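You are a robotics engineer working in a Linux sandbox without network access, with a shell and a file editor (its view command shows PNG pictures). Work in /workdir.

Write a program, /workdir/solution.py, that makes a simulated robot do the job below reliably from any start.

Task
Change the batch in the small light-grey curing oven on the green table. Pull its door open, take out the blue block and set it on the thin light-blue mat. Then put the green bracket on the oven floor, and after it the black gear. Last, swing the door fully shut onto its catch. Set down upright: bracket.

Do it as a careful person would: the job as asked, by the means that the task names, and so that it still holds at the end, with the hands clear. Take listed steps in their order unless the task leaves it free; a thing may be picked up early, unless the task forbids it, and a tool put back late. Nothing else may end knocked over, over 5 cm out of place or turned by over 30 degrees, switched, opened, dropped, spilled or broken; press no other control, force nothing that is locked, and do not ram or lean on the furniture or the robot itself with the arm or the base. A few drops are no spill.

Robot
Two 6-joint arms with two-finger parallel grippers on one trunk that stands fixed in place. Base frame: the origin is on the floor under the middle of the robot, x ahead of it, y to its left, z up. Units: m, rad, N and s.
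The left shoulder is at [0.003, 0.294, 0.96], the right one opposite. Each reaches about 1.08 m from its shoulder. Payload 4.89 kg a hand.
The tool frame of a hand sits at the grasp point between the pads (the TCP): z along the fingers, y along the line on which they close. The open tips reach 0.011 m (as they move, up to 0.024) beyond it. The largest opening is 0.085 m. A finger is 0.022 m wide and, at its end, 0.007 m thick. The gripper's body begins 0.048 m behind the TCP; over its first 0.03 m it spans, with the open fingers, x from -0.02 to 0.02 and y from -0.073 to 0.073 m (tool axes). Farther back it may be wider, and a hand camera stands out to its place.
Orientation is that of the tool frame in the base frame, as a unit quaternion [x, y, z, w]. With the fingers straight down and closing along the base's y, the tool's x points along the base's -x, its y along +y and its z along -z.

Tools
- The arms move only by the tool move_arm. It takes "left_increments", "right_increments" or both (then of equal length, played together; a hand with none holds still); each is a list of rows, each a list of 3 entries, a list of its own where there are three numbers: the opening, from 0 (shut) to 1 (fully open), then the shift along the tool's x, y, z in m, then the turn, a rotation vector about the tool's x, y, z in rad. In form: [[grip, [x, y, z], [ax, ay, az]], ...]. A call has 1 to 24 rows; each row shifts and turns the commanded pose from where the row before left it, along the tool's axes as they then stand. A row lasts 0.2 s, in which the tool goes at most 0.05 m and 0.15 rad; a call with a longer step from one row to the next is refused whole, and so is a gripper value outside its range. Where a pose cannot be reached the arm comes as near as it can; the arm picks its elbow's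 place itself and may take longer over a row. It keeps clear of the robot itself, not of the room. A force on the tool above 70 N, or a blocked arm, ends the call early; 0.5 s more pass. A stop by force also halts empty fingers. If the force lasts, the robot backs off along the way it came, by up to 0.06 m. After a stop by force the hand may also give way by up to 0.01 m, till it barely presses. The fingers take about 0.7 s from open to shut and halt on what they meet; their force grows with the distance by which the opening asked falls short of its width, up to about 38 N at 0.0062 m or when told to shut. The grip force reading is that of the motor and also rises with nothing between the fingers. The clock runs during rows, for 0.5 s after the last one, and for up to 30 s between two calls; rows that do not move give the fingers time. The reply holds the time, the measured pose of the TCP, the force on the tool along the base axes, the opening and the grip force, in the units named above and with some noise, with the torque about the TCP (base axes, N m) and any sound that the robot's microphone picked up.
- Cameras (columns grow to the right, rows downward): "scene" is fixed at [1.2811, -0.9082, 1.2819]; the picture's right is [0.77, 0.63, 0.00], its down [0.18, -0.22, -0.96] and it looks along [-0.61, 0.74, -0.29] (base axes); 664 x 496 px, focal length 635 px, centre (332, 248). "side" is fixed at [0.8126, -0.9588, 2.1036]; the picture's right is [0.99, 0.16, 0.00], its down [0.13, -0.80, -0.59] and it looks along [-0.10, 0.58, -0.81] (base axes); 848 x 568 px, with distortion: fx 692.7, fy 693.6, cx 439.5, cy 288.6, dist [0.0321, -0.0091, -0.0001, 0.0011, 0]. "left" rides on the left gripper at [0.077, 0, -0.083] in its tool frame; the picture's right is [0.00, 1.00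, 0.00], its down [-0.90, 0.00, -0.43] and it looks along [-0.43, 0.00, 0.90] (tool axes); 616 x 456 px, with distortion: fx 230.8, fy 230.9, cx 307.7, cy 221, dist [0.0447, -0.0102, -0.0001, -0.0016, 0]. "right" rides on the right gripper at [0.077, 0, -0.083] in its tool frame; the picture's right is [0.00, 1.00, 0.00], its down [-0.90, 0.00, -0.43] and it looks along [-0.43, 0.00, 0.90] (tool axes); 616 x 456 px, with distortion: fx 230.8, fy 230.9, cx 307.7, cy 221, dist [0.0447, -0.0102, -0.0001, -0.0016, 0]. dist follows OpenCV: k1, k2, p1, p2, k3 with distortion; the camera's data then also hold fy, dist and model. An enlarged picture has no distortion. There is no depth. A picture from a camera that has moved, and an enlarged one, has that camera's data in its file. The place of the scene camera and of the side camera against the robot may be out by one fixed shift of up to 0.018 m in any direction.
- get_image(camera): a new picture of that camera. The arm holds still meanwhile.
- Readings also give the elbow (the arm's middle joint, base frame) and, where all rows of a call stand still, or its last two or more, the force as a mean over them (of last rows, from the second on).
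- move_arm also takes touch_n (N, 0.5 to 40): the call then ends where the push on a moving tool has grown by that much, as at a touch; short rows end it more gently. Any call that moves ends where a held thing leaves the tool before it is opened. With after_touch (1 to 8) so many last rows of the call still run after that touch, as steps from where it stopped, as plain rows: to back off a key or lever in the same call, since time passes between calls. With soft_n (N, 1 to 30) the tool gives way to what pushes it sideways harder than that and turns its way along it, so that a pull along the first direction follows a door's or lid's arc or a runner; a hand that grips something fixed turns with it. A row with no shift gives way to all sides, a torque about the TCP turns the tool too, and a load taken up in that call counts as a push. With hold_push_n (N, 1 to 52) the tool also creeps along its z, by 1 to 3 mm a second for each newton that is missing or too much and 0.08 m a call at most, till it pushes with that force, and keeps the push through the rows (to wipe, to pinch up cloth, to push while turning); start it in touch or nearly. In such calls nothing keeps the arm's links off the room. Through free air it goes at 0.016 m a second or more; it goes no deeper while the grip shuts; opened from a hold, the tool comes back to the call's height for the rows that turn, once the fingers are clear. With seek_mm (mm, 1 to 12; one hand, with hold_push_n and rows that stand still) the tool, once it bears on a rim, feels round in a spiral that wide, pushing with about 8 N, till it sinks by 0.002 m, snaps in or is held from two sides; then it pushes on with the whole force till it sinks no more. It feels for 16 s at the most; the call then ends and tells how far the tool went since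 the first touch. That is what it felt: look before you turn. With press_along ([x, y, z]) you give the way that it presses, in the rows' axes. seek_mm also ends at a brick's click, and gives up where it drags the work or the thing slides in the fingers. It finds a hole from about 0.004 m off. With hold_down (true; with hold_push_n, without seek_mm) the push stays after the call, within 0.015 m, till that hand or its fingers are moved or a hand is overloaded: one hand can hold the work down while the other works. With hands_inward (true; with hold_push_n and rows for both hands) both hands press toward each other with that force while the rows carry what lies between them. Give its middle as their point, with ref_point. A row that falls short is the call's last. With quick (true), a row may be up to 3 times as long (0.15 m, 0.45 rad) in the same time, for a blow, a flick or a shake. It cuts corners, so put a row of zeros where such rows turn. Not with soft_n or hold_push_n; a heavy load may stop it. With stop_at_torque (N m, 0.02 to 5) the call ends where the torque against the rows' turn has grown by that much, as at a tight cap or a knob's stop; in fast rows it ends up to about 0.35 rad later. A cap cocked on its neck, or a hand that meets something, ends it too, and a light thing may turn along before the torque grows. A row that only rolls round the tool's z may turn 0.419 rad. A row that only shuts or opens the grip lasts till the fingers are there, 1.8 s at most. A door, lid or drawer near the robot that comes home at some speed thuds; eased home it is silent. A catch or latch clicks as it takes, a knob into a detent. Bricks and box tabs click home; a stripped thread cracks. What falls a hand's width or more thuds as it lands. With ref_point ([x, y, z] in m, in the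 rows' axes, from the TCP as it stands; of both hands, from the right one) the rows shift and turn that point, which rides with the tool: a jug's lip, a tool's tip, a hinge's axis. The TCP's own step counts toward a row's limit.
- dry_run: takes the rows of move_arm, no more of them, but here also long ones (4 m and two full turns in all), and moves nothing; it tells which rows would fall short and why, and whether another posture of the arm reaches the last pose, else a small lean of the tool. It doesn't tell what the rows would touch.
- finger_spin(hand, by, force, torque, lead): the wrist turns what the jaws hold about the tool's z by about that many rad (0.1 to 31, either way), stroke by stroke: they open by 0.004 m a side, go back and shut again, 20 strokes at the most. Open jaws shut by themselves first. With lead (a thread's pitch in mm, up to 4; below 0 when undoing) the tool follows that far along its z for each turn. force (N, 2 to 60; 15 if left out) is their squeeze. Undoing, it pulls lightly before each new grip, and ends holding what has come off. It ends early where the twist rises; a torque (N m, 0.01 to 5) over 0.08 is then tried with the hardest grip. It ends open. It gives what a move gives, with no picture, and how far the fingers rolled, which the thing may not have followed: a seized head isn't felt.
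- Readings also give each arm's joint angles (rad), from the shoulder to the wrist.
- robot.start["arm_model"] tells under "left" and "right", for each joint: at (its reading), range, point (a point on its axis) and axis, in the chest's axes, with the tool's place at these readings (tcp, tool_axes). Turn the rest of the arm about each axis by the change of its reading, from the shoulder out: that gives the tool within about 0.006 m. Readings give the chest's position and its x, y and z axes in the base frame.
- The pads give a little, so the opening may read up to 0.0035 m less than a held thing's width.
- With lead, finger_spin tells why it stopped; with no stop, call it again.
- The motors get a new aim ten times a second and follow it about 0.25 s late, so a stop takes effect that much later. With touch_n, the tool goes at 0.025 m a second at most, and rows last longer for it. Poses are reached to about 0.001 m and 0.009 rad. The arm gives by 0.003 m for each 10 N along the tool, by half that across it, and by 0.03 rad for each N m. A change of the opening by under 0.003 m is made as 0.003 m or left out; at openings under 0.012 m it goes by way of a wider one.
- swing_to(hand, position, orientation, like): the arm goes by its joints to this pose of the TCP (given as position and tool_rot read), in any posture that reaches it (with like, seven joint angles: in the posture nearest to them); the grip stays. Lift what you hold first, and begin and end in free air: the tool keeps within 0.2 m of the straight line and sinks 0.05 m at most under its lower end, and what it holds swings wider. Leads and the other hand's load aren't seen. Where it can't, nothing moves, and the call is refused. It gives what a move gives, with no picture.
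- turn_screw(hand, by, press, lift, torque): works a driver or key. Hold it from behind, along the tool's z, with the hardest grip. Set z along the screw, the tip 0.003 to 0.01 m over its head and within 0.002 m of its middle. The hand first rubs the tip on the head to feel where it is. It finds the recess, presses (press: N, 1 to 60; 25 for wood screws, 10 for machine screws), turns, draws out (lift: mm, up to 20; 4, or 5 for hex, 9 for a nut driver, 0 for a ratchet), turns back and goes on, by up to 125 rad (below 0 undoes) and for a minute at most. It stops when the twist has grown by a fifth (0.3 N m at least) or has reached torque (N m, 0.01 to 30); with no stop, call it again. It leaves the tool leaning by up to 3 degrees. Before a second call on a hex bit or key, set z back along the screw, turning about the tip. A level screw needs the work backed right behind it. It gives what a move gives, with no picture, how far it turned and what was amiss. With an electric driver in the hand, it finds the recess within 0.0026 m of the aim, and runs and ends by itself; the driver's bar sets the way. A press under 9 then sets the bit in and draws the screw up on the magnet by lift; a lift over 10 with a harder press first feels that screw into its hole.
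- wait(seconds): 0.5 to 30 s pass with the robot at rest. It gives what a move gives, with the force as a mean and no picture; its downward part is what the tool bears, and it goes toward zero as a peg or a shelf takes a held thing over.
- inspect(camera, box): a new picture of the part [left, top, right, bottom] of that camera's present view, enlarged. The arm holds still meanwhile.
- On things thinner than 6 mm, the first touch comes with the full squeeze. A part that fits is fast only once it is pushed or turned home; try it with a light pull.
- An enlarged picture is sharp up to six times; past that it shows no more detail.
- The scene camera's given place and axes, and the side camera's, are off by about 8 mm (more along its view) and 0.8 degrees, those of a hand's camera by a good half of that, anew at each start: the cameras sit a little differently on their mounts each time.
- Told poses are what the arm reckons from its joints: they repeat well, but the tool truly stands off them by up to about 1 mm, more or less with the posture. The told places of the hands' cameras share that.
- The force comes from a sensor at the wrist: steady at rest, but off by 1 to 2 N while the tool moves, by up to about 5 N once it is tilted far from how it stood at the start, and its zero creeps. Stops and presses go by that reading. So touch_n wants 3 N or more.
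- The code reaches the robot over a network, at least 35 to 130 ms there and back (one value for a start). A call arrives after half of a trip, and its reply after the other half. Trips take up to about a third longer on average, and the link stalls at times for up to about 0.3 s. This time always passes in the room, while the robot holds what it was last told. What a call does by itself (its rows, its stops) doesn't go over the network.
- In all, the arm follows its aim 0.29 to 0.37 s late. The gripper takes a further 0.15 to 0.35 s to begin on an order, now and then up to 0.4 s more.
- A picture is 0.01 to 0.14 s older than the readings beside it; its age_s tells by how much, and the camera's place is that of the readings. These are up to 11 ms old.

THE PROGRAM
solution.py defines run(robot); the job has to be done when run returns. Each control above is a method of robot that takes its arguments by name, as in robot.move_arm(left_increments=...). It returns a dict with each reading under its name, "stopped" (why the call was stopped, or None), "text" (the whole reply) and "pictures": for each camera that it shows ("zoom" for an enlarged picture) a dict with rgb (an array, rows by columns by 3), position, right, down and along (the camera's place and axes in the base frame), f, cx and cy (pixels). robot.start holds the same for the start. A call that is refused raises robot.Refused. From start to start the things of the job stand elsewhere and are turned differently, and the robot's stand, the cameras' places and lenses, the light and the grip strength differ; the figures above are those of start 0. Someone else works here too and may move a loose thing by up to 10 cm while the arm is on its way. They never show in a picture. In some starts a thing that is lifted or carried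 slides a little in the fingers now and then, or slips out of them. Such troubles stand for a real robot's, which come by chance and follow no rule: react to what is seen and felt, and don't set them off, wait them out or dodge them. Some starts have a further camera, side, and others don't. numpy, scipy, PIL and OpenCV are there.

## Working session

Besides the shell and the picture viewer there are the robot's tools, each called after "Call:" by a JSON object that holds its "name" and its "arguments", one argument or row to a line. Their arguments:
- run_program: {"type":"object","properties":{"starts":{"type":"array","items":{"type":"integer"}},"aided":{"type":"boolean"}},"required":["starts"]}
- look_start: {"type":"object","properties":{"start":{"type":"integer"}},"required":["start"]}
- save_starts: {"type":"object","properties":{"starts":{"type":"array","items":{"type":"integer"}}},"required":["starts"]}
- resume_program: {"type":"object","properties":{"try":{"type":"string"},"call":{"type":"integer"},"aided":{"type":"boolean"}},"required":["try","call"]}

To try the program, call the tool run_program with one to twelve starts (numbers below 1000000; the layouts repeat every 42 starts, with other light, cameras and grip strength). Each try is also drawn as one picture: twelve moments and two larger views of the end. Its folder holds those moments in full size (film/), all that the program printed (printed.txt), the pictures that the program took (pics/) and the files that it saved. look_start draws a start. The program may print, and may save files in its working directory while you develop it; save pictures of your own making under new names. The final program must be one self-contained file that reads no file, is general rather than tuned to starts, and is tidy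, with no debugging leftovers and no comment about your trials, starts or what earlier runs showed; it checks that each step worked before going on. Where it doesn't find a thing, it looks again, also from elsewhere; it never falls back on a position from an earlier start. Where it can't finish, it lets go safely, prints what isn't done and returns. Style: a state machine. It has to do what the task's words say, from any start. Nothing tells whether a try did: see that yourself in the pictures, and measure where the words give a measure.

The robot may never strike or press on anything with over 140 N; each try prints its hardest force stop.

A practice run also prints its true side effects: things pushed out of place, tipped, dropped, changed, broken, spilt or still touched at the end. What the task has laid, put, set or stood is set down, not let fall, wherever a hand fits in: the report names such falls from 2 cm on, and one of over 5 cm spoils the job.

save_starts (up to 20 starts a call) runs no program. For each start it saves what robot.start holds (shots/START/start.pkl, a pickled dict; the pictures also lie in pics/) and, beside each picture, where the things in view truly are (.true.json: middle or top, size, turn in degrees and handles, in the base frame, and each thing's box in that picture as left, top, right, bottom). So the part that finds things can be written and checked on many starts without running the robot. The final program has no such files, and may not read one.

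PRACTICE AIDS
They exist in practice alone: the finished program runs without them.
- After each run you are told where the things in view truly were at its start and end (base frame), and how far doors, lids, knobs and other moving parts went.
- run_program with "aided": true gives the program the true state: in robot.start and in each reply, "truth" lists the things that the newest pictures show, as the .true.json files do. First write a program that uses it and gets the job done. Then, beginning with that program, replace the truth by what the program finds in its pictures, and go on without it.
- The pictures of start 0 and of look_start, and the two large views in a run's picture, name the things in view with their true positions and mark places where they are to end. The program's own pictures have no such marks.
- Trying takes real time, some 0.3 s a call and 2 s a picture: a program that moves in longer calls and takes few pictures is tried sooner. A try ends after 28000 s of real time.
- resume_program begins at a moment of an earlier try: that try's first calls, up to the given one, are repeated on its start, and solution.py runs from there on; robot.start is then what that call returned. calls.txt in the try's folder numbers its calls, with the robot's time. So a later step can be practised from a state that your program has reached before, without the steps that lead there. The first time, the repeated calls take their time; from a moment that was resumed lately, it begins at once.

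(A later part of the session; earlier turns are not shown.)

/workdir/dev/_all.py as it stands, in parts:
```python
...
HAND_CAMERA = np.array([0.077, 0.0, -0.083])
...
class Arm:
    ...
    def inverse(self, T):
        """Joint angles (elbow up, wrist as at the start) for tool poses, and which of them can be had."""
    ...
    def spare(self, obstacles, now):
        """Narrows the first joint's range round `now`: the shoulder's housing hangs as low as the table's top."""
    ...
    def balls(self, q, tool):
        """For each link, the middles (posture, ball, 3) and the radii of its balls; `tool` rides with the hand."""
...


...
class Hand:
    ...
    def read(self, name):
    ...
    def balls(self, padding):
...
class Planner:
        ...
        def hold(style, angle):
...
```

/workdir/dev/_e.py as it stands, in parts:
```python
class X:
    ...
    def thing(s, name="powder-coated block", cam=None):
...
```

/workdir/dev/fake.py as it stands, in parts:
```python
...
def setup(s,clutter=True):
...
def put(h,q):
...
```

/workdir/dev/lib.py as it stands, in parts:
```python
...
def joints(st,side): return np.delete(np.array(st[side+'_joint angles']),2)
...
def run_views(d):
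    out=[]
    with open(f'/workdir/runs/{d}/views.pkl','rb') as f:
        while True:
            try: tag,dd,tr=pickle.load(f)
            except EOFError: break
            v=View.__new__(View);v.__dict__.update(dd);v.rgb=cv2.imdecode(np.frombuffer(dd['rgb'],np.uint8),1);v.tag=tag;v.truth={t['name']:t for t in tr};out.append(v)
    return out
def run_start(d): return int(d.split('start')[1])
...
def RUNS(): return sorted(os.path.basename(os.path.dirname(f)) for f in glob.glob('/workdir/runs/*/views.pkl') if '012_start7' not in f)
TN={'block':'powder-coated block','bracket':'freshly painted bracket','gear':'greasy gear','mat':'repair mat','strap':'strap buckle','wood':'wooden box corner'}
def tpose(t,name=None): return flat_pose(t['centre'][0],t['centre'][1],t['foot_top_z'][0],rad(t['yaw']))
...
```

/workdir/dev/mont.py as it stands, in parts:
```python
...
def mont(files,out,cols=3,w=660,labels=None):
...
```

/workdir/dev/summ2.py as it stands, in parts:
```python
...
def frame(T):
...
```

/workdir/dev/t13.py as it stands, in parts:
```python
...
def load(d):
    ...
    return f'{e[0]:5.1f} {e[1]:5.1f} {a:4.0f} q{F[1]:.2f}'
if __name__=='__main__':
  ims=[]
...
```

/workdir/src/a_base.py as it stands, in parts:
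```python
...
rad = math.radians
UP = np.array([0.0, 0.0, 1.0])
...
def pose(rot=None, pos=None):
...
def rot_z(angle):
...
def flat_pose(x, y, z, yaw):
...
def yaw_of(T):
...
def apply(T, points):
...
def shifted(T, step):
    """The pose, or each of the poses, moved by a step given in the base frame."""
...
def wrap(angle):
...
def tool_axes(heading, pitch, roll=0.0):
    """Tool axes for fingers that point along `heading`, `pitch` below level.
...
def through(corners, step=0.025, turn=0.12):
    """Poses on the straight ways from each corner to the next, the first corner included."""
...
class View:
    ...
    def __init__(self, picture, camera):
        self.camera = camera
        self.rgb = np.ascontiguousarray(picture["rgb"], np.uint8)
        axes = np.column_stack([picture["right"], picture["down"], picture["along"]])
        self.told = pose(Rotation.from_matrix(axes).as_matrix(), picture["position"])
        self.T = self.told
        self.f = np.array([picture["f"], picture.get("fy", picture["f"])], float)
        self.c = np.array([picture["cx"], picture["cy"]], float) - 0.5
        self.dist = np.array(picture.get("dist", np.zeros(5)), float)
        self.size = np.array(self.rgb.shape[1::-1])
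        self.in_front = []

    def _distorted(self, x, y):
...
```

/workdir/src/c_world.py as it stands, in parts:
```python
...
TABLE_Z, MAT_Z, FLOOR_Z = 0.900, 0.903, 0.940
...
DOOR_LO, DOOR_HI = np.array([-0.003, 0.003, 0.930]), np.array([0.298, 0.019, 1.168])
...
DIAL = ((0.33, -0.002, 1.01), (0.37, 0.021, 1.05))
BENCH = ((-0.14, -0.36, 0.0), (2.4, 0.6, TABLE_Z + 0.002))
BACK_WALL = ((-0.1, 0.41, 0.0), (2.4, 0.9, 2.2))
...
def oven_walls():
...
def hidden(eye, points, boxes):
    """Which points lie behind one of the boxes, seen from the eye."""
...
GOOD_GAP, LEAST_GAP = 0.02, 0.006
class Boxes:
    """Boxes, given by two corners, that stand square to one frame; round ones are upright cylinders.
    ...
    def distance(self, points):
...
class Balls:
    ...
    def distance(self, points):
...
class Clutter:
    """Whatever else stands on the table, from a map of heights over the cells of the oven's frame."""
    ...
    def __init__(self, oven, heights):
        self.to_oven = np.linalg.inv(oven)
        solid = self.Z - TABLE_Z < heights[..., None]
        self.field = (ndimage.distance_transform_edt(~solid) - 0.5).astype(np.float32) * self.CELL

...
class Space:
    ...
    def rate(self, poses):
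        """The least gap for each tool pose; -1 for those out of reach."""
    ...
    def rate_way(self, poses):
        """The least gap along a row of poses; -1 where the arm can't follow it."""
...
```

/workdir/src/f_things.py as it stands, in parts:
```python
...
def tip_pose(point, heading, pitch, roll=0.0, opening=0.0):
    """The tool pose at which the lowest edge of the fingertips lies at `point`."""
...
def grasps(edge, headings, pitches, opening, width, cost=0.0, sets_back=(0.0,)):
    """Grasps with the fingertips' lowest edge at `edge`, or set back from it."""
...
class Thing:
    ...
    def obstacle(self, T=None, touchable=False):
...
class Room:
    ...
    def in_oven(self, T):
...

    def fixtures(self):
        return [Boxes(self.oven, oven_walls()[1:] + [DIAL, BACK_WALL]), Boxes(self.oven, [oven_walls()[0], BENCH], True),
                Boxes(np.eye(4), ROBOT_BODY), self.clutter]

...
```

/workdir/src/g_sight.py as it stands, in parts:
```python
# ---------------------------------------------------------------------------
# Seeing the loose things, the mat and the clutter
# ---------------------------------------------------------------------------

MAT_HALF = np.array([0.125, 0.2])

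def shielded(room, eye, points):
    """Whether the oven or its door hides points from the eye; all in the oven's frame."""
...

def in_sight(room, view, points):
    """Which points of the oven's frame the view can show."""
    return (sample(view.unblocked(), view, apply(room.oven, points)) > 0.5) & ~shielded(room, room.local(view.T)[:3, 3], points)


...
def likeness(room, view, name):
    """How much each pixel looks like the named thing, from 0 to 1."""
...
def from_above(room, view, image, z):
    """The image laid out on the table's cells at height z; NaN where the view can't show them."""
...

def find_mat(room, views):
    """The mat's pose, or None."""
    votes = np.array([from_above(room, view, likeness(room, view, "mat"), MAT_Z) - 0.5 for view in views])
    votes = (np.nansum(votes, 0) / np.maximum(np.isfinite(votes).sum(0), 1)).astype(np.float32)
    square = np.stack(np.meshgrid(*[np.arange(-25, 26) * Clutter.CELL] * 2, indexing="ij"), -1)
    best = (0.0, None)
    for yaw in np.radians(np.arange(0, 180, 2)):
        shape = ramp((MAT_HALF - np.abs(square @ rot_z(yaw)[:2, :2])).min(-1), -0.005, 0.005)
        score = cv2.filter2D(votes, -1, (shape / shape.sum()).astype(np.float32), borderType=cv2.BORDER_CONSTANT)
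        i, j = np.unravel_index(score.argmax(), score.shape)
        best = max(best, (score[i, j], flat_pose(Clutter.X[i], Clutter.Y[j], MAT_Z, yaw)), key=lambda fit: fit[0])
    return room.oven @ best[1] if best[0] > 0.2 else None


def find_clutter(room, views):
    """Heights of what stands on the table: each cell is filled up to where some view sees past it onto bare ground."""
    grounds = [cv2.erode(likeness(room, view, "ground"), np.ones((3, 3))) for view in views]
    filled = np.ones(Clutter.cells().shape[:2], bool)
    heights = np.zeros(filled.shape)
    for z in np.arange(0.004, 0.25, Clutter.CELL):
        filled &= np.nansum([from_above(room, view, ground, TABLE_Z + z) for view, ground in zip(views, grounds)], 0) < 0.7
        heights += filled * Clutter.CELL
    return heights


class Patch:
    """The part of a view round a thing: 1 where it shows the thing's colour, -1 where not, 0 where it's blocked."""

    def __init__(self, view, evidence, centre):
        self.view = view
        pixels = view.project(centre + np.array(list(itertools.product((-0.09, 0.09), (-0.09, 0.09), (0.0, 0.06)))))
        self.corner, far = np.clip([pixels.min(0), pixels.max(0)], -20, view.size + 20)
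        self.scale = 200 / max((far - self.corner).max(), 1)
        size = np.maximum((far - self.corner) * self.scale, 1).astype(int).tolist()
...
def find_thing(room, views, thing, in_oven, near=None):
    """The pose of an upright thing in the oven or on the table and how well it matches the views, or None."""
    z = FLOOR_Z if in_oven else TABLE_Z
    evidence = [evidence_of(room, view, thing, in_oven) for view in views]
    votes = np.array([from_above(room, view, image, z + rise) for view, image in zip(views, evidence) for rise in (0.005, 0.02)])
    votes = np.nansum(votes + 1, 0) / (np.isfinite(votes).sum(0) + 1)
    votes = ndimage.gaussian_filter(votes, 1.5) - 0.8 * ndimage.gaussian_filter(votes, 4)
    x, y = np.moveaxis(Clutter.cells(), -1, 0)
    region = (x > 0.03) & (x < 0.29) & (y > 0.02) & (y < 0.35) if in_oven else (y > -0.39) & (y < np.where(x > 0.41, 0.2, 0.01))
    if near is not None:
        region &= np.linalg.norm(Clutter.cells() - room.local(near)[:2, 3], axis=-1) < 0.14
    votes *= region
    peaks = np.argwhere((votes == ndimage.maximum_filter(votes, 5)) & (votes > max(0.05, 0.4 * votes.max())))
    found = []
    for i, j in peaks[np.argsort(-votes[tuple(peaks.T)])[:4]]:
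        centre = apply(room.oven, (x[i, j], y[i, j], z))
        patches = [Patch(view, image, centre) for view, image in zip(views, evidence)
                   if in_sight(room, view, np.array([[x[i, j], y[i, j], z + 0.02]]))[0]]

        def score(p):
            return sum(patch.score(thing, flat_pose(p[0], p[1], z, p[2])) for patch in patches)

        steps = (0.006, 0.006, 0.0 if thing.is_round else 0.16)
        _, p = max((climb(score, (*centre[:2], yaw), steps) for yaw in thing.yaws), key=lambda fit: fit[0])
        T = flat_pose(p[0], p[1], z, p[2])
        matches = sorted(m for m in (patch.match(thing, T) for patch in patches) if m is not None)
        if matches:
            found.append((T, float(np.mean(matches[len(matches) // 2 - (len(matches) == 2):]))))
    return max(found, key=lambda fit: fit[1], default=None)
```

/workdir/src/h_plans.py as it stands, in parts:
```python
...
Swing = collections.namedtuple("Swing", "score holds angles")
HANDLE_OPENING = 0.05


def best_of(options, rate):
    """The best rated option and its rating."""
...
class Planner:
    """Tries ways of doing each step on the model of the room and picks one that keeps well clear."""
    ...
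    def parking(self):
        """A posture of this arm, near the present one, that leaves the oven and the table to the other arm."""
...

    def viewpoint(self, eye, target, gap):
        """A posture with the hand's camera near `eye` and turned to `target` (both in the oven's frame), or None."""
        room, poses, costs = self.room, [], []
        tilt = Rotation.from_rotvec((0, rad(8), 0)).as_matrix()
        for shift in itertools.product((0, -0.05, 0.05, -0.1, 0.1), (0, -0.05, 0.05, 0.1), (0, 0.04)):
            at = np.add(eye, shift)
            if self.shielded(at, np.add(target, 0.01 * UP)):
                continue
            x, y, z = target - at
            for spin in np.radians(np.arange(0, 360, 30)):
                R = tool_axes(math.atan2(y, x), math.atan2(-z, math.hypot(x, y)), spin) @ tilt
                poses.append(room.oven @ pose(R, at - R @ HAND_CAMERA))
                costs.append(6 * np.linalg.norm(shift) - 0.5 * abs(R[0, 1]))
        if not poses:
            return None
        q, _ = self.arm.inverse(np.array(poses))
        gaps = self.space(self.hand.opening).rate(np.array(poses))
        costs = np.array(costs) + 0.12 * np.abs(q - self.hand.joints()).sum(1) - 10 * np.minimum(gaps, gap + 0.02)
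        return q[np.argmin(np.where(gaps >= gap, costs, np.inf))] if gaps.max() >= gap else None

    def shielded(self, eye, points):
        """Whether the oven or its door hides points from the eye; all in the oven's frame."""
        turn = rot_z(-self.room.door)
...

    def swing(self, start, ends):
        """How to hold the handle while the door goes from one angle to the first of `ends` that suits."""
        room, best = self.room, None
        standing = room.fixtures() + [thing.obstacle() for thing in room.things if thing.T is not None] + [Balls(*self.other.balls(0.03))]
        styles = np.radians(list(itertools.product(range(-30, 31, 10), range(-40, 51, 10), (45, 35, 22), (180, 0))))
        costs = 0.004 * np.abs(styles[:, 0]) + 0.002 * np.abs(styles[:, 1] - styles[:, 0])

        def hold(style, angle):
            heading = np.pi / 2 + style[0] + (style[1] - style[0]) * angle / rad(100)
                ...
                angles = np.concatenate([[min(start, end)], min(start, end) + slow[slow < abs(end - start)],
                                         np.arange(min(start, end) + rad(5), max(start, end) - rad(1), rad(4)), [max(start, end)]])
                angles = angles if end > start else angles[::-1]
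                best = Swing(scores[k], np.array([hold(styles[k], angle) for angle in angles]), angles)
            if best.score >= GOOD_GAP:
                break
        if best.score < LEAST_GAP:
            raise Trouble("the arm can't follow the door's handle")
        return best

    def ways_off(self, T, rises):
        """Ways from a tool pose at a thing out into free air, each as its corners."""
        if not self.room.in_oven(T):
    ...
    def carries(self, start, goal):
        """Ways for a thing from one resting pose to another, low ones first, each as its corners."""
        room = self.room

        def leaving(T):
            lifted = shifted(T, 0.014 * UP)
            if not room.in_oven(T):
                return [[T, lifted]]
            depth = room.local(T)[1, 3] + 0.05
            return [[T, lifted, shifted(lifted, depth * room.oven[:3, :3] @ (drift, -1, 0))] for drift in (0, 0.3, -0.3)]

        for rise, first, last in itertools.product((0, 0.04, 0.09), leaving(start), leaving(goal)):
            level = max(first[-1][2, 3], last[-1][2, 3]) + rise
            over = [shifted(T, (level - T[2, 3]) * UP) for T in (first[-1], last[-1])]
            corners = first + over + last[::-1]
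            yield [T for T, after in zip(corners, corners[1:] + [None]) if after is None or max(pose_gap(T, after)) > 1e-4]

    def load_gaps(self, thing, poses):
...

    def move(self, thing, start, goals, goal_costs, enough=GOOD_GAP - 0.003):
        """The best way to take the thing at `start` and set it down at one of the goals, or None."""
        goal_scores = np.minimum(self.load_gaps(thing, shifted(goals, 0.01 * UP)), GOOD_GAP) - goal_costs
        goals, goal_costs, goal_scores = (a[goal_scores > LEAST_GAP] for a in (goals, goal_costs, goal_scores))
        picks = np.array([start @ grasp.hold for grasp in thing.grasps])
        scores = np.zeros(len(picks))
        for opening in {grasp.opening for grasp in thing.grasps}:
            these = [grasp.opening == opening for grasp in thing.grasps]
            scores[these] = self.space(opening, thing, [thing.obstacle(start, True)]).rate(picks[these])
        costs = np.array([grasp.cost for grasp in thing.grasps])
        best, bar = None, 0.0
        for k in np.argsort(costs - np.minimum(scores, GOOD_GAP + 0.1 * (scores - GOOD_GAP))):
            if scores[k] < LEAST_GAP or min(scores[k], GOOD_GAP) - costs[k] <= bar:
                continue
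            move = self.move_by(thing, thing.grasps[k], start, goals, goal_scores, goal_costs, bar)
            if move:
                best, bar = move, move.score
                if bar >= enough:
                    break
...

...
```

```bash
cd /workdir; python3 - <<'E'
import re
def sub(p,a,b,n=1):
    s=open(p).read()
    assert a in s,(p,a)
    open(p,'w').write(s.replace(a,b) if n==0 else s.replace(a,b,n))
# views know how far the door stood open
sub('src/a_base.py',"        self.in_front = []\n","        self.in_front, self.door = [], 0.0\n")
g='src/g_sight.py'
s=open(g).read()
a=s.index('MAT_HALF =');b=s.index('def in_sight')
s=s[:a]+s[b:]
s=s.replace("~shielded(room, room.local(view.T)[:3, 3], points)","~shielded(room.local(view.T)[:3, 3], points, view.door)")
a=s.index('def find_clutter');b=s.index('class Patch')
s=s[:a]+'''def find_clutter(room, views):
    """What else stands on the table: each cell is filled up to where the views see past it onto bare ground."""
    cells = np.insert(Clutter.cells(), 2, MAT_Z, -1)
    grounds = [cv2.erode(likeness(room, view, "ground"), np.ones((3, 3))) for view in views]
    filled, heights = np.ones(cells.shape[:2], bool), np.zeros(cells.shape[:2])
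    for z in TABLE_Z + np.arange(0.004, 0.25, Clutter.CELL):
        filled &= np.nansum([from_above(room, view, ground, z) for view, ground in zip(views, grounds)], 0) < 0.7
        heights += filled * Clutter.CELL
    x, y, _ = np.moveaxis(cells, -1, 0)
    heights = np.where(y < 0.05, np.minimum(heights, 0.11), heights) * ((y > -0.305) & (x > np.where(y > -0.005, 0.415, 0.0)))
    inside = room.mat_margin(apply(room.oven, cells))
    heights = np.where(inside > -0.015, 0.017 * (inside > 0.015) * (mat_votes(room, views, MAT_Z + 0.004) < 0.1), heights)
    apart = np.min([thing.obstacle().distance(apply(room.oven, cells)) for thing in (room.bracket, room.gear)], 0)
    heights[apart < 0.014] = 0
    heights[(apart < 0.06) & ~ndimage.binary_opening(heights > 0, np.ones((4, 4)))] = 0
    return Clutter(room.oven, heights)


'''+s[b:]
s=s.replace('''def find_mat(room, views):
    """The mat's pose, or None."""
    votes = np.array([from_above(room, view, likeness(room, view, "mat"), MAT_Z) - 0.5 for view in views])
    votes = (np.nansum(votes, 0) / np.maximum(np.isfinite(votes).sum(0), 1)).astype(np.float32)
''','''def mat_votes(room, views, z):
    votes = np.array([from_above(room, view, likeness(room, view, "mat"), z) - 0.5 for view in views])
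    return (np.nansum(votes, 0) / np.maximum(np.isfinite(votes).sum(0), 1)).astype(np.float32)


def find_mat(room, views):
    """The mat's pose, or None."""
    votes = mat_votes(room, views, MAT_Z)
''')
s=s.replace('''    z = FLOOR_Z if in_oven else TABLE_Z
    evidence''','''    z = FLOOR_Z if in_oven else TABLE_Z
    evidence''')
s=s.replace('''        T = flat_pose(p[0], p[1], z, p[2])
        matches''','''        T = flat_pose(p[0], p[1], z if in_oven else room.level(np.append(p[:2], z)), p[2])
        matches''')
open(g,'w').write(s)
c='src/c_world.py'
sub(c,'''# ---------------------------------------------------------------------------
# Obstacles and''','''def shielded(eye, points, door):
    """Whether the oven or its door hides points from the eye; all in the oven's frame."""
    turn = rot_z(-door)
    return hidden(eye, points, np.array(oven_walls())) | hidden(eye @ turn, points @ turn, [(DOOR_LO, DOOR_HI)])


# ---------------------------------------------------------------------------
# Obstacles and''')
sub(c,"BENCH = (","MAT_HALF, TABLE_EDGE = np.array([0.125, 0.2]), -0.317\nBENCH = (")
sub(c,"        solid = self.Z","        self.heights = heights  # DBG\n        solid = self.Z")
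f='src/f_things.py'
sub(f,'''    def fixtures(self):''','''    def mat_margin(self, points):
        """How far inside the mat's outline points lie."""
        return (MAT_HALF - np.abs(apply(np.linalg.inv(self.mat), points)[..., :2])).min(-1)

    def level(self, point):
        return MAT_Z if self.mat is not None and self.mat_margin(point) > -0.02 else TABLE_Z

    def door_gap(self, thing, T):
        """How far a thing at this pose stays from the swinging door; a low one passes under it."""
        x, y, z = apply(self.local(T), thing.skin).T
        swept = (z > DOOR_LO[2]) & (y < DOOR_HI[1]) & (x > -0.1)
        return float(np.hypot(x, y)[swept].min(initial=9.0) - DOOR_HI[0])

    def table_top(self):
        """What the shoulders' housings have to keep off."""
        if self.mat is None:
            return [Boxes(self.oven, [((-0.14, -0.40, 0), (2.4, 0.6, 1))])]
        return [Boxes(self.oven, [((-0.05, TABLE_EDGE, 0), (2.4, 0.6, 1))]), Boxes(self.mat, [((*-MAT_HALF, -1), (*MAT_HALF, 1))])]

    def fixtures(self):''')
h='src/h_plans.py'
s=open(h).read()
a=s.index('    def viewpoint(');b=s.index('    def swing(')
s=s[:a]+'''    def viewpoint(self, eye, target, gap):
        """A posture with the hand's camera near `eye` and turned to `target` (both in the oven's frame), or None."""
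        tilt = Rotation.from_rotvec((0, rad(8), 0)).as_matrix()
        for spread in (0.05, 0.11):
            poses, costs = [], []
            for shift in spread * np.array(list(itertools.product((0, -1, 1, -2, 2), (0, -1, 1, 2), (0, 0.8)))):
                at = eye + shift
                if shielded(at, target + 0.01 * UP, self.room.door):
                    continue
                x, y, z = target - at
                for spin in np.radians(np.arange(0, 360, 30)):
                    R = tool_axes(math.atan2(y, x), math.atan2(-z, math.hypot(x, y)), spin) @ tilt
                    poses.append(self.room.oven @ pose(R, at - R @ HAND_CAMERA))
                    costs.append(6 * np.linalg.norm(shift) - 0.5 * abs(R[0, 1]))
            q, _ = self.arm.inverse(np.array(poses))
            gaps = self.space(self.hand.opening).rate(np.array(poses))
            if (gaps >= gap).any():
                costs = np.array(costs) + 0.12 * np.abs(q - self.hand.joints()).sum(1) - 10 * np.minimum(gaps, gap + 0.02)
                return q[np.argmin(np.where(gaps >= gap, costs, np.inf))]
        return None

'''+s[b:]
s=s.replace('''            lifted = shifted(T, 0.014 * UP)
            if not room.in_oven(T):
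                return [[T, lifted]]
''','''            if not room.in_oven(T):
                return [[T, shifted(T, 0.014 * UP)]]
            lifted = shifted(T, 0.009 * UP)
''')
s=s.replace("depth = room.local(T)[1, 3] + 0.05\n","depth = room.local(T)[1, 3] + 0.055\n")
s=s.replace("itertools.product((0, 0.04, 0.09), leaving(start), leaving(goal)):\n            level = max(","itertools.product((0, 0.035, 0.075, 0.13), leaving(start), leaving(goal)):\n            level = min(")
s=s.replace("    def move(self, thing, start, goals, goal_costs, enough=GOOD_GAP - 0.003):","    def move(self, thing, start, goals, goal_costs, enough=GOOD_GAP - 0.004):")
s+='''    def spots(self, xs, ys, z):
        """Resting poses on a grid of the oven's frame, turned every way."""
        return self.room.oven @ np.array([flat_pose(x, y, z, yaw) for x in xs for y in ys for yaw in np.radians(range(0, 360, 15))])

    def mat_goals(self):
        """Where the block lies wholly on the mat, the nearer its middle the better."""
        room = self.room
        x, y, _ = room.local(room.mat)[:3, 3]
        goals = self.spots(x + np.arange(-4, 5) * 0.025, y + np.arange(-2, 5) * 0.025, MAT_Z)
        places = goals[:, :3, 3]
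        fits = (room.mat_margin(places) > 0.074) & (np.abs(room.local(goals)[:, 1, 3] + 0.16) < 0.085)
        return goals[fits], 0.03 * np.linalg.norm(places[fits] - room.mat[:3, 3], axis=1)

    def oven_goals(self, thing):
        """Where a thing stands well inside the oven; the bracket leaves a front corner to the gear."""
        room = self.room
        goals = self.spots(np.arange(0.082, 0.24, 0.025), np.arange(0.075, 0.21, 0.02), FLOOR_Z)
        local = room.local(goals)
        outline = (thing.skin @ local[:, :3, :3].transpose(0, 2, 1) + local[:, None, :3, 3])[..., :2]
        inside = np.minimum(outline - (0.04, 0.044), (0.275, 0.28) - outline).min((1, 2))
        costs = np.maximum(0.01 - inside, 0) * 0.15
        if thing is room.bracket:
            lanes = np.array([(0.115, 0.0), (0.157, 0.0), (0.2, 0.0)])
            beside = outline[:, :, None] - lanes
            beside[..., 1] = np.maximum(beside[..., 1] - 0.075, 0) * 1.4
            costs += np.maximum(0.08 - np.linalg.norm(beside, axis=-1).min(1).max(1), 0) * 0.6
        return goals[inside >= 0], costs[inside >= 0]

    def table_goals(self, thing):
        """Free places on the bare table, out of the door's way."""
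        room = self.room
        goals = self.spots(np.arange(0.3, 0.66, 0.04), np.arange(-0.25, -0.12, 0.04), TABLE_Z)
        fits = [room.door_gap(thing, T) > 0.03 and room.mat_margin(T[:3, 3]) < -0.04 for T in goals]
        goals = goals[fits]
        crowded = np.maximum(0.05 - self.load_gaps(thing, shifted(goals, 0.03 * UP)), 0)
        return goals, 0.1 * crowded + 0.01 * np.abs(room.local(goals)[:, 0, 3] - 0.35)

    def shove(self, stations, tips, poised):
        """The best way for the shut fingertips to shove the block along the stations, or None.

        `tips` are the fingertips' places at the stations and `poised` the places just short of them.
        """
        block, heading = self.room.block, yaw_of(self.room.oven)
        styles = np.radians(list(itertools.product(range(50, 131, 10), (24, 31, 38, 46), (0, 180))))
        holds = np.array([tip_pose(rot_z(heading + turn) @ (-0.011 * math.sin(pitch), 0, 0), heading + turn, pitch, roll)
                          for turn, pitch, roll in styles])
        gaps = np.full(len(styles), GOOD_GAP + 0.01)
        checked = np.unique(np.linspace(0, len(stations) - 1, 4).round().astype(int))
        spaces = [self.space(0.0, block, [block.obstacle(stations[k], True)]) for k in checked]
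        for k, space in zip(checked, spaces):
            alive = gaps >= LEAST_GAP
            gaps[alive] = np.minimum(gaps[alive], space.rate(shifted(holds[alive], poised[k])))
        best = None
        for j in np.argsort(0.002 * np.abs(styles[:, 1] - rad(33)) - gaps)[:4]:
            if gaps[j] < LEAST_GAP or best and best.score >= min(gaps[j], GOOD_GAP):
                continue
            (way_in, gap_in), (way_out, gap_out) = (
                best_of(self.ways_off(shifted(holds[j], poised[k]), (0.012, 0.03)), lambda way: spaces[k].rate_way(through(way)))
                for k in (0, -1))
            score = min(gaps[j], gap_in, gap_out, GOOD_GAP)
            if score >= LEAST_GAP and (best is None or score > best.score):
                best = Shove(score, way_in[::-1], [shifted(holds[j], tip) for tip in tips], way_out, stations[-1])
        return best

    def drag(self, start, place):
        """Draws the block to a place on the oven's floor with the fingertips pressed on its top."""
        stations = through([start, pose(start[:3, :3], apply(self.room.oven, (*place, FLOOR_Z)))], 0.008)
        if len(stations) < 4 or self.load_gaps(self.room.block, shifted(stations[-1:], 0.01 * UP))[0] < 0.012:
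            return None
        toward = (self.arm.base - start[:3, 3]) @ start[:3, :3]
        tips = stations[:, :3, 3] + start[:3, :3] @ (0.022 * toward[0] / np.linalg.norm(toward), 0, 0.025)
        return self.shove(stations, tips, tips + 0.008 * UP)

    def twist(self, start, turn):
        """Turns the block by pushing one of its long sides near an end; it pivots about a point beyond the other end."""
        best = None
        for end in (1, -1):
            pivot = pose(None, (-0.08 * end, 0, 0))
            stations = np.array([start @ pivot @ pose(rot_z(angle)) @ np.linalg.inv(pivot)
                                 for angle in np.linspace(0, turn, 2 + int(abs(turn) / 0.05))])
            side = -end * np.sign(turn)
            walls = self.load_gaps(self.room.block, shifted(stations, 0.01 * UP))
            if (walls < min(0.012, walls[0])).any() or self.room.local(stations)[:, 1, 3].min() < 0.055:
                continue
            tips, poised = (stations[:, :3] @ (0.033 * end, off * side, 0.005, 1) for off in (0.034, 0.046))
            shove = self.shove(stations, tips, poised)
            if shove and (best is None or shove.score > best.score):
                best = shove
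        return best

    def handiness(self, poses):
        """For each pose of the block, the gap that its best grasp leaves."""
        block = self.room.block
        holds = np.array([grasp.hold for grasp in block.grasps if grasp.cost < 0.002])
        picks = poses[:, None] @ holds
        inward = picks[..., :3, 2] @ self.room.oven[:3, 1] > 0.4
        gaps = np.full(inward.shape, -1.0)
        gaps[inward] = self.space(block.grasps[0].opening, block).rate(picks[inward])
        return gaps.max(1)

    def arrangement(self):
        """The next shove toward a pose in which the block can be grasped, and whether it presses on the top."""
        room = self.room
        start = room.block.T
        places = list(itertools.product((0.1, 0.13, 0.16, 0.19, 0.22), (0.07, 0.1, 0.14)))
        yaws = np.radians(np.arange(50, 141, 10))
        handy = np.array([self.handiness(room.oven @ np.array([flat_pose(*place, FLOOR_Z, yaw) for yaw in yaws])) for place in places])
        handy = ndimage.minimum_filter1d(np.minimum(handy, GOOD_GAP + 0.01), 2, axis=1)
        turns = wrap(2 * (yaws - rad(5) - yaw_of(room.local(start)))) / 2
        turn = turns[np.argmax(np.sort(handy, 0)[-3:].mean(0) - 0.004 * np.abs(turns))]
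        there = room.oven @ np.array([flat_pose(*place, FLOOR_Z, yaw_of(room.local(start))) for place in places])
        ready = self.handiness(there)
        if ready.max() > GOOD_GAP - 0.003 or abs(turn) < rad(8):
            ranked = np.minimum(ready, GOOD_GAP + 0.01)
        else:
            turn = np.clip(turn, -MOST_TWIST, MOST_TWIST)
            twist = self.twist(start, turn)
            if twist and twist.score > 0.012:
                return twist, False
            ranked = np.array([getattr(self.twist(T, turn), "score", -1.0) for T in there])
            if twist and twist.score > ranked.max() - 0.002:
                return twist, False
        ranked = ranked - 0.01 * np.linalg.norm(there[:, :2, 3] - start[:2, 3], axis=1)
        for k in np.argsort(-ranked)[:6]:
            drag = self.drag(start, places[k])
            if drag:
                return drag, True
        return self.twist(start, 0.5 * turn), False


'''
s=s.replace('''        return best


    def spots''','''        return best

    def spots''')
s=s.replace('HANDLE_OPENING = 0.05\n','Shove = collections.namedtuple("Shove", "score way_in stroke way_out end")\nHANDLE_OPENING, MOST_TWIST = 0.05, rad(60)\n')
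open(h,'w').write(s)
E
cd dev; sed -i "s/v.rgb=cv2.imdecode/v.door=dd.get('door',0 if tag in('survey','close','start','fixed') else rad(99));v.rgb=cv2.imdecode/" lib.py
cat > t15.py <<'E'
from t13 import *
from fake import *
def prepare(d):
    V,T,Sv,room=load(d)
    _,h,o=setup(run_start(d)%42)
    Sv=Sv+[v for v in V if v.tag=='close']
    room.mat=find_mat(room,Sv)
    for th in(room.bracket,room.gear): th.T=find_thing(room,Sv,th,False)[0]
    room.clutter=find_clutter(room,Sv)
    h.arm.spare(room.table_top(),h.joints()[0])
    put(o,Planner(room,o,h).parking())
    room.door=rad(99);room.block.T=tpose(T[TN['block']])
    return room,Planner(room,h,o)
def loc(room,T):
    L=room.local(T);return f'({L[0,3]:.2f},{L[1,3]:.2f},{math.degrees(yaw_of(L)):.0f})'
def show(room,m):
    if m is None: return 'NONE'
    g=m.carry[-1]@m.grasp.hold;z=room.local(g)[:3,2]
    return f"{m.score*1000:.0f}mm p{math.degrees(math.asin(-z[2])):.0f}{'u' if g[2,0]<0 else ''} h{math.degrees(math.atan2(z[1],z[0])):.0f} z{max(T[2,3] for T in m.carry):.3f} {loc(room,m.carry[-1])}"
def play(room,P,o):
    t=time.time();b=room.block;o+=' '+loc(room,b.T)
    for k in range(6):
        m=P.move(b,b.T,*P.mat_goals())
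        if m and m.score>0.009: break
        sh,press=P.arrangement()
        if not sh: o+=' stuck';break
        b.T=sh.end;o+=f" {'drag' if press else 'twist'}{sh.score*1000:.0f}{loc(room,b.T)}"
    o+=f' => {show(room,m)} {time.time()-t:.0f}s'
    b.T=m.carry[-1] if m else None
    for th in(room.bracket,room.gear):
        t=time.time();m=P.move(th,th.T,*P.oven_goals(th));o+=f' | {th.name[:2]} {show(room,m)} {time.time()-t:.0f}s'
        if m is None or m.score<.008:
            m2=P.move(th,th.T,*P.table_goals(th));o+=f' stage {show(room,m2)}'
            if m2: th.T=m2.carry[-1];m=P.move(th,th.T,*P.oven_goals(th));o+=f' then {show(room,m)}'
        if m: th.T=m.carry[-1]
    print(o,flush=True)
if __name__=='__main__':
  ims=[]
  for d in (sys.argv[1:] or RUNS()):
    room,P=prepare(d)
    ims.append(cv2.resize(cv2.applyColorMap(np.clip(room.clutter.heights.T[::-1]*1700,0,255).astype(np.uint8),cv2.COLORMAP_TURBO),(330,240),interpolation=0))
    play(room,P,d[9:])
  mont(ims,'m1.png',4,330,RUNS())
E
OMP_NUM_THREADS=1 timeout 570 python3 t15.py
```

```text
16 (0.08,0.18,67) drag13(0.10,0.14,67) drag20(0.13,0.14,67) drag20(0.10,0.14,67) drag20(0.13,0.14,67) drag20(0.10,0.14,67) drag20(0.13,0.14,67) => NONE 4s | br NONE 0s stage NONE | ge 19mm p33 h90 z0.949 (0.18,0.09,105) 0s
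19 (0.11,0.28,114) drag13(0.10,0.14,114) => 14mm p45 h120 z0.949 (0.14,-0.18,120) 1s | br NONE 0s stage NONE | ge NONE 0s stage 17mm p60 h90 z1.044 (0.38,-0.21,30) then 20mm p33 h120 z0.949 (0.13,0.09,-45)
26 (0.20,0.21,48) stuck => NONE 1s | br 4mm p45u h105 z0.949 (0.18,0.17,105) 0s stage 14mm p33 h30 z0.949 (0.42,-0.21,30) then 4mm p45u h105 z0.949 (0.18,0.17,105) | ge 19mm p33 h120 z0.949 (0.13,0.08,120) 1s
42 (0.08,0.12,162) drag20(0.16,0.14,162) twist20(0.19,0.18,125) drag20(0.13,0.10,125) => 14mm p45 h90 z0.949 (0.16,-0.21,90) 2s | br NONE 0s stage NONE | ge 20mm p33 h60 z0.949 (0.23,0.14,105) 1s
43 (0.07,0.13,134) drag20(0.10,0.07,134) => 15mm p52 h135 z0.949 (0.16,-0.18,135) 9s | br 15mm p33 h120 z0.949 (0.11,0.16,120) 0s | ge 19mm p33 h60 z0.949 (0.21,0.07,135) 1s
44 (0.16,0.27,-49) drag20(0.13,0.10,-49) => 13mm p39 h-150 z0.949 (0.11,-0.17,30) 1s | br 15mm p33 h105 z0.949 (0.13,0.17,105) 0s | ge NONE 0s stage NONE
49 (0.19,0.19,-25) drag7(0.19,0.10,-25) twist20(0.22,0.13,-55) drag20(0.16,0.07,-55) drag20(0.13,0.07,-55) drag20(0.13,0.10,-55) drag20(0.13,0.07,-55) => NONE 3s | br NONE 0s stage NONE | ge 19mm p52u h90 z0.949 (0.13,0.08,-135) 1s
50 (0.06,0.08,-110) drag20(0.16,0.07,-110) => 17mm p60u h90 z0.949 (0.09,-0.15,-90) 0s | br 9mm p45u h90 z0.989 (0.13,0.18,90) 0s | ge 18mm p33 h60 z0.949 (0.21,0.09,60) 1s
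55 (0.23,0.21,-19) drag7(0.19,0.14,-19) twist20(0.22,0.18,-55) drag11(0.13,0.10,-55) => 14mm p45 h120 z0.952 (0.21,-0.17,-60) 2s | br 9mm p45u h90 z0.949 (0.13,0.18,90) 0s | ge 19mm p33 h120 z0.949 (0.16,0.07,60) 0s
63 (0.15,0.21,121) twist17(0.16,0.21,123) twist20(0.16,0.21,124) twist20(0.16,0.21,124) twist20(0.16,0.21,125) twist20(0.16,0.21,125) twist20(0.16,0.21,125) => NONE 2s | br 15mm p33 h120 z0.949 (0.13,0.17,120) 0s | ge 19mm p33 h120 z0.949 (0.16,0.07,105) 0s
64 (0.23,0.15,96) drag20(0.16,0.14,96) => 13mm p45 h90 z0.949 (0.09,-0.15,90) 1s | br 15mm p33 h105 z0.989 (0.11,0.19,105) 0s | ge 20mm p33 h105 z0.949 (0.16,0.09,-45) 1s
73 (0.21,0.20,90) => 11mm p28 h120 z0.952 (0.15,-0.17,120) 0s | br 15mm p33 h105 z0.949 (0.13,0.18,105) 0s | ge NONE 0s stage 8mm p60 h105 z1.044 (0.42,-0.21,30) then 19mm p33 h105 z0.949 (0.16,0.07,60)
74 (0.19,0.11,-153) twist15(0.19,0.19,147) drag7(0.13,0.07,147) => 11mm p28 h127 z0.952 (0.14,-0.20,135) 1s | br 9mm p45u h75 z0.949 (0.23,0.11,75) 1s | ge 17mm p33 h135 z0.989 (0.08,0.11,135) 0s
76 (0.19,0.17,-154) drag20(0.13,0.10,-154) twist20(0.09,0.14,-115) drag20(0.16,0.07,-115) => 17mm p60 h60 z0.949 (0.13,-0.15,-120) 2s | br 5mm p52 h105 z0.949 (0.08,0.11,105) 0s stage 5mm p52 h-120 z0.914 (0.34,-0.25,-120) then 8mm p45 h105 z0.949 (0.11,0.15,105) | ge 19mm p33 h105 z0.949 (0.18,0.07,45) 1s
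80 (0.07,0.17,46) stuck => NONE 1s | br NONE 0s stage NONE | ge 18mm p45 h120 z1.044 (0.16,0.07,135) 1s
```

```bash
cd /workdir/dev; cat >> t15.py <<'E'
def why(space,T):
    q,ok=space.arm.inverse(T)
    if not ok[0]: return 'IK'+''.join(f' q{i}={q[0,i]:.2f}' for i in range(6) if not space.arm.low[i]<=q[0,i]<=space.arm.high[i])
    parts=space.arm.balls(q,space.tool)[1:];best=(9,'')
    names=['walls','floor','body','clutter','door']
    for k,ob in enumerate(space.obstacles):
        for nm,(m,r) in zip(('upper','fore','wrist','tool'),parts):
            g=ob.distance(m)[0]-r
            if nm=='tool' and ob.touchable: g[-space.tips:]*=5
            i=int(g.argmin())
            if g[i]<best[0]: best=(g[i],f"{names[k] if k<5 else 'other' if isinstance(ob,Balls) else 'self' if ob.touchable else 'thing'}/{nm}"+(str((apply(np.linalg.inv(T),m[0,i])*1000).round().astype(int).tolist()).replace(' ','') if nm=='tool' else ''))
    g=space.gaps(q)[0]
    return f'{g*1000:.0f}:'+(best[1] if best[0]<g+1e-4 else 'own')
def gname(g):
    z=g.hold[:3,2];return f"h{math.degrees(math.atan2(z[1],z[0])):.0f}p{math.degrees(math.asin(-z[2])):.0f}{'u' if g.hold[2,0]<0 else ''}"
E
cat > t16.py <<'E'
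from t15 import *
for d in sys.argv[2:]:
    room,P=prepare(d);th=getattr(room,sys.argv[1]);print(d,loc(room,th.T))
    R=[]
    for g in th.grasps:
        sp=P.space(g.opening,th,[th.obstacle(None,True)]);R.append((sp.rate((th.T@g.hold)[None])[0],gname(g),why(sp,th.T@g.hold)))
    print('  ',' '.join(f'{b}={c}' for a,b,c in sorted(R,reverse=True)[:12]))
E
python3 t16.py bracket 012_start16 012_start19 014_start42 014_start49 014_start80 014_start76;  python3 t16.py gear 014_start44 014_start73
```

```text
012_start16 (0.28,-0.24,83)
   h90p72u=5:self/tool[0,-24,-27] h90p72=5:self/tool[0,24,-27] h-90p72u=5:self/tool[0,24,-27] h-90p72=5:self/tool[0,-24,-27] h-90p60u=4:self/tool[0,-24,-27] h-90p60=4:self/tool[0,24,-27] h90p60u=4:self/tool[0,-24,-27] h90p60=4:self/tool[0,24,-27] h-90p33=3:self/tool[0,24,-27] h90p52u=3:self/tool[0,-24,-27] h90p52=3:self/tool[0,24,-27] h-90p52u=3:self/tool[0,24,-27]
012_start19 (0.57,-0.24,-121)
   h0p60u=6:self/tool[0,43,-36] h0p60=6:self/tool[0,-43,-36] h90p72u=5:self/tool[0,-24,-27] h90p72=5:self/tool[0,24,-27] h-90p72u=5:self/tool[0,24,-27] h-90p72=5:self/tool[0,-24,-27] h-90p60u=4:self/tool[0,24,-27] h-90p60=4:self/tool[0,-24,-27] h90p60u=4:self/tool[0,-24,-27] h90p60=4:self/tool[0,24,-27] h90p33=3:self/tool[0,24,-27] h-90p33=3:self/tool[0,-24,-27]
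014_start42 (0.78,-0.18,-90)
   h90p60u=-1:clutter/tool[0,39,-29] h90p60=-1:clutter/tool[0,-39,-29] h90p52u=-3:clutter/tool[0,39,-29] h90p52=-3:clutter/tool[0,-39,-29] h90p45u=-6:clutter/tool[0,39,-29] h90p45=-6:clutter/tool[0,-39,-29] h90p39u=-8:clutter/tool[0,39,-29] h90p39=-8:clutter/tool[0,-39,-29] h90p33u=-10:clutter/tool[0,39,-29] h90p33=-10:clutter/tool[0,-39,-29] h90p72u=IK q2=0.00 h90p72=IK q2=0.00
014_start49 (0.36,-0.28,-115)
   h90p33=3:self/tool[0,24,-27] h90p33u=-5:floor/tool[80,0,-90] h90p72u=IK q0=-1.77 h90p72=IK q0=-1.77 h90p60u=IK q0=-1.65 h90p60=IK q0=-1.65 h90p52u=IK q0=-1.57 h90p52=IK q0=-1.57 h90p45u=IK q0=-1.51 h90p45=IK q0=-1.51 h90p39u=IK q0=-1.45 h90p39=IK q0=-1.45
014_start80 (0.66,-0.27,-155)
   h-90p72u=5:self/tool[0,24,-27] h-90p72=5:self/tool[0,-24,-27] h-90p60u=4:self/tool[0,24,-27] h-90p60=4:self/tool[0,-24,-27] h-90p33=3:self/tool[0,24,-27] h-90p52u=3:self/tool[0,24,-27] h-90p52=3:self/tool[0,-24,-27] h-90p45u=2:self/tool[0,24,-27] h-90p45=2:self/tool[0,-24,-27] h-90p39u=2:self/tool[0,-24,-27] h-90p39=2:self/tool[0,-24,-27] h-90p33u=-2:floor/tool[80,0,-90]
014_start76 (0.28,-0.25,-114)
   h0p52u=10:self/tool[0,43,-36] h0p52=10:self/tool[0,-43,-36] h0p60u=6:self/tool[0,43,-36] h0p60=6:self/tool[0,-43,-36] h90p72u=5:self/tool[0,24,-27] h90p72=5:self/tool[0,-24,-27] h-90p72u=5:self/tool[0,-24,-27] h-90p72=5:self/tool[0,24,-27] h-90p60u=4:self/tool[0,-24,-27] h-90p60=4:self/tool[0,24,-27] h90p60u=4:self/tool[0,24,-27] h90p60=4:self/tool[0,-24,-27]
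014_start44 (0.45,0.05,45)
   h90p60=3:clutter/tool[0,-30,-55] h75p60=3:walls/tool[0,-45,-31] h105p72u=3:clutter/tool[80,0,-90] h150p72u=1:clutter/tool[0,45,-31] h120p72u=-1:clutter/tool[0,45,-31] h135p72u=-1:clutter/tool[0,45,-31] h105p60=-3:clutter/tool[0,-45,-31] h120p60u=-5:clutter/tool[0,45,-31] h120p60=-5:clutter/tool[0,-45,-31] h75p72=-5:walls/tool[80,0,-90] h60p60=-6:walls/tool[0,-49,-46] h90p52=-7:clutter/tool[0,-58,-77]
014_start73 (0.46,0.06,45)
   h75p60=9:clutter/tool[0,-30,-55] h105p72u=8:clutter/tool[0,45,-31] h75p72=4:walls/tool[0,-53,-62] h90p60=3:clutter/tool[0,-49,-46] h60p60=2:walls/tool[0,-53,-62] h105p60=1:clutter/tool[0,-49,-46] h75p52=-4:clutter/tool[0,-30,-80] h90p72u=-5:clutter/tool[80,0,-90] h90p72=-5:walls/tool[80,0,-90] h105p60u=-5:clutter/tool[80,0,-90] h105p52=-5:clutter/tool[0,-49,-46] h60p72=-8:walls/tool[0,-58,-77]
```

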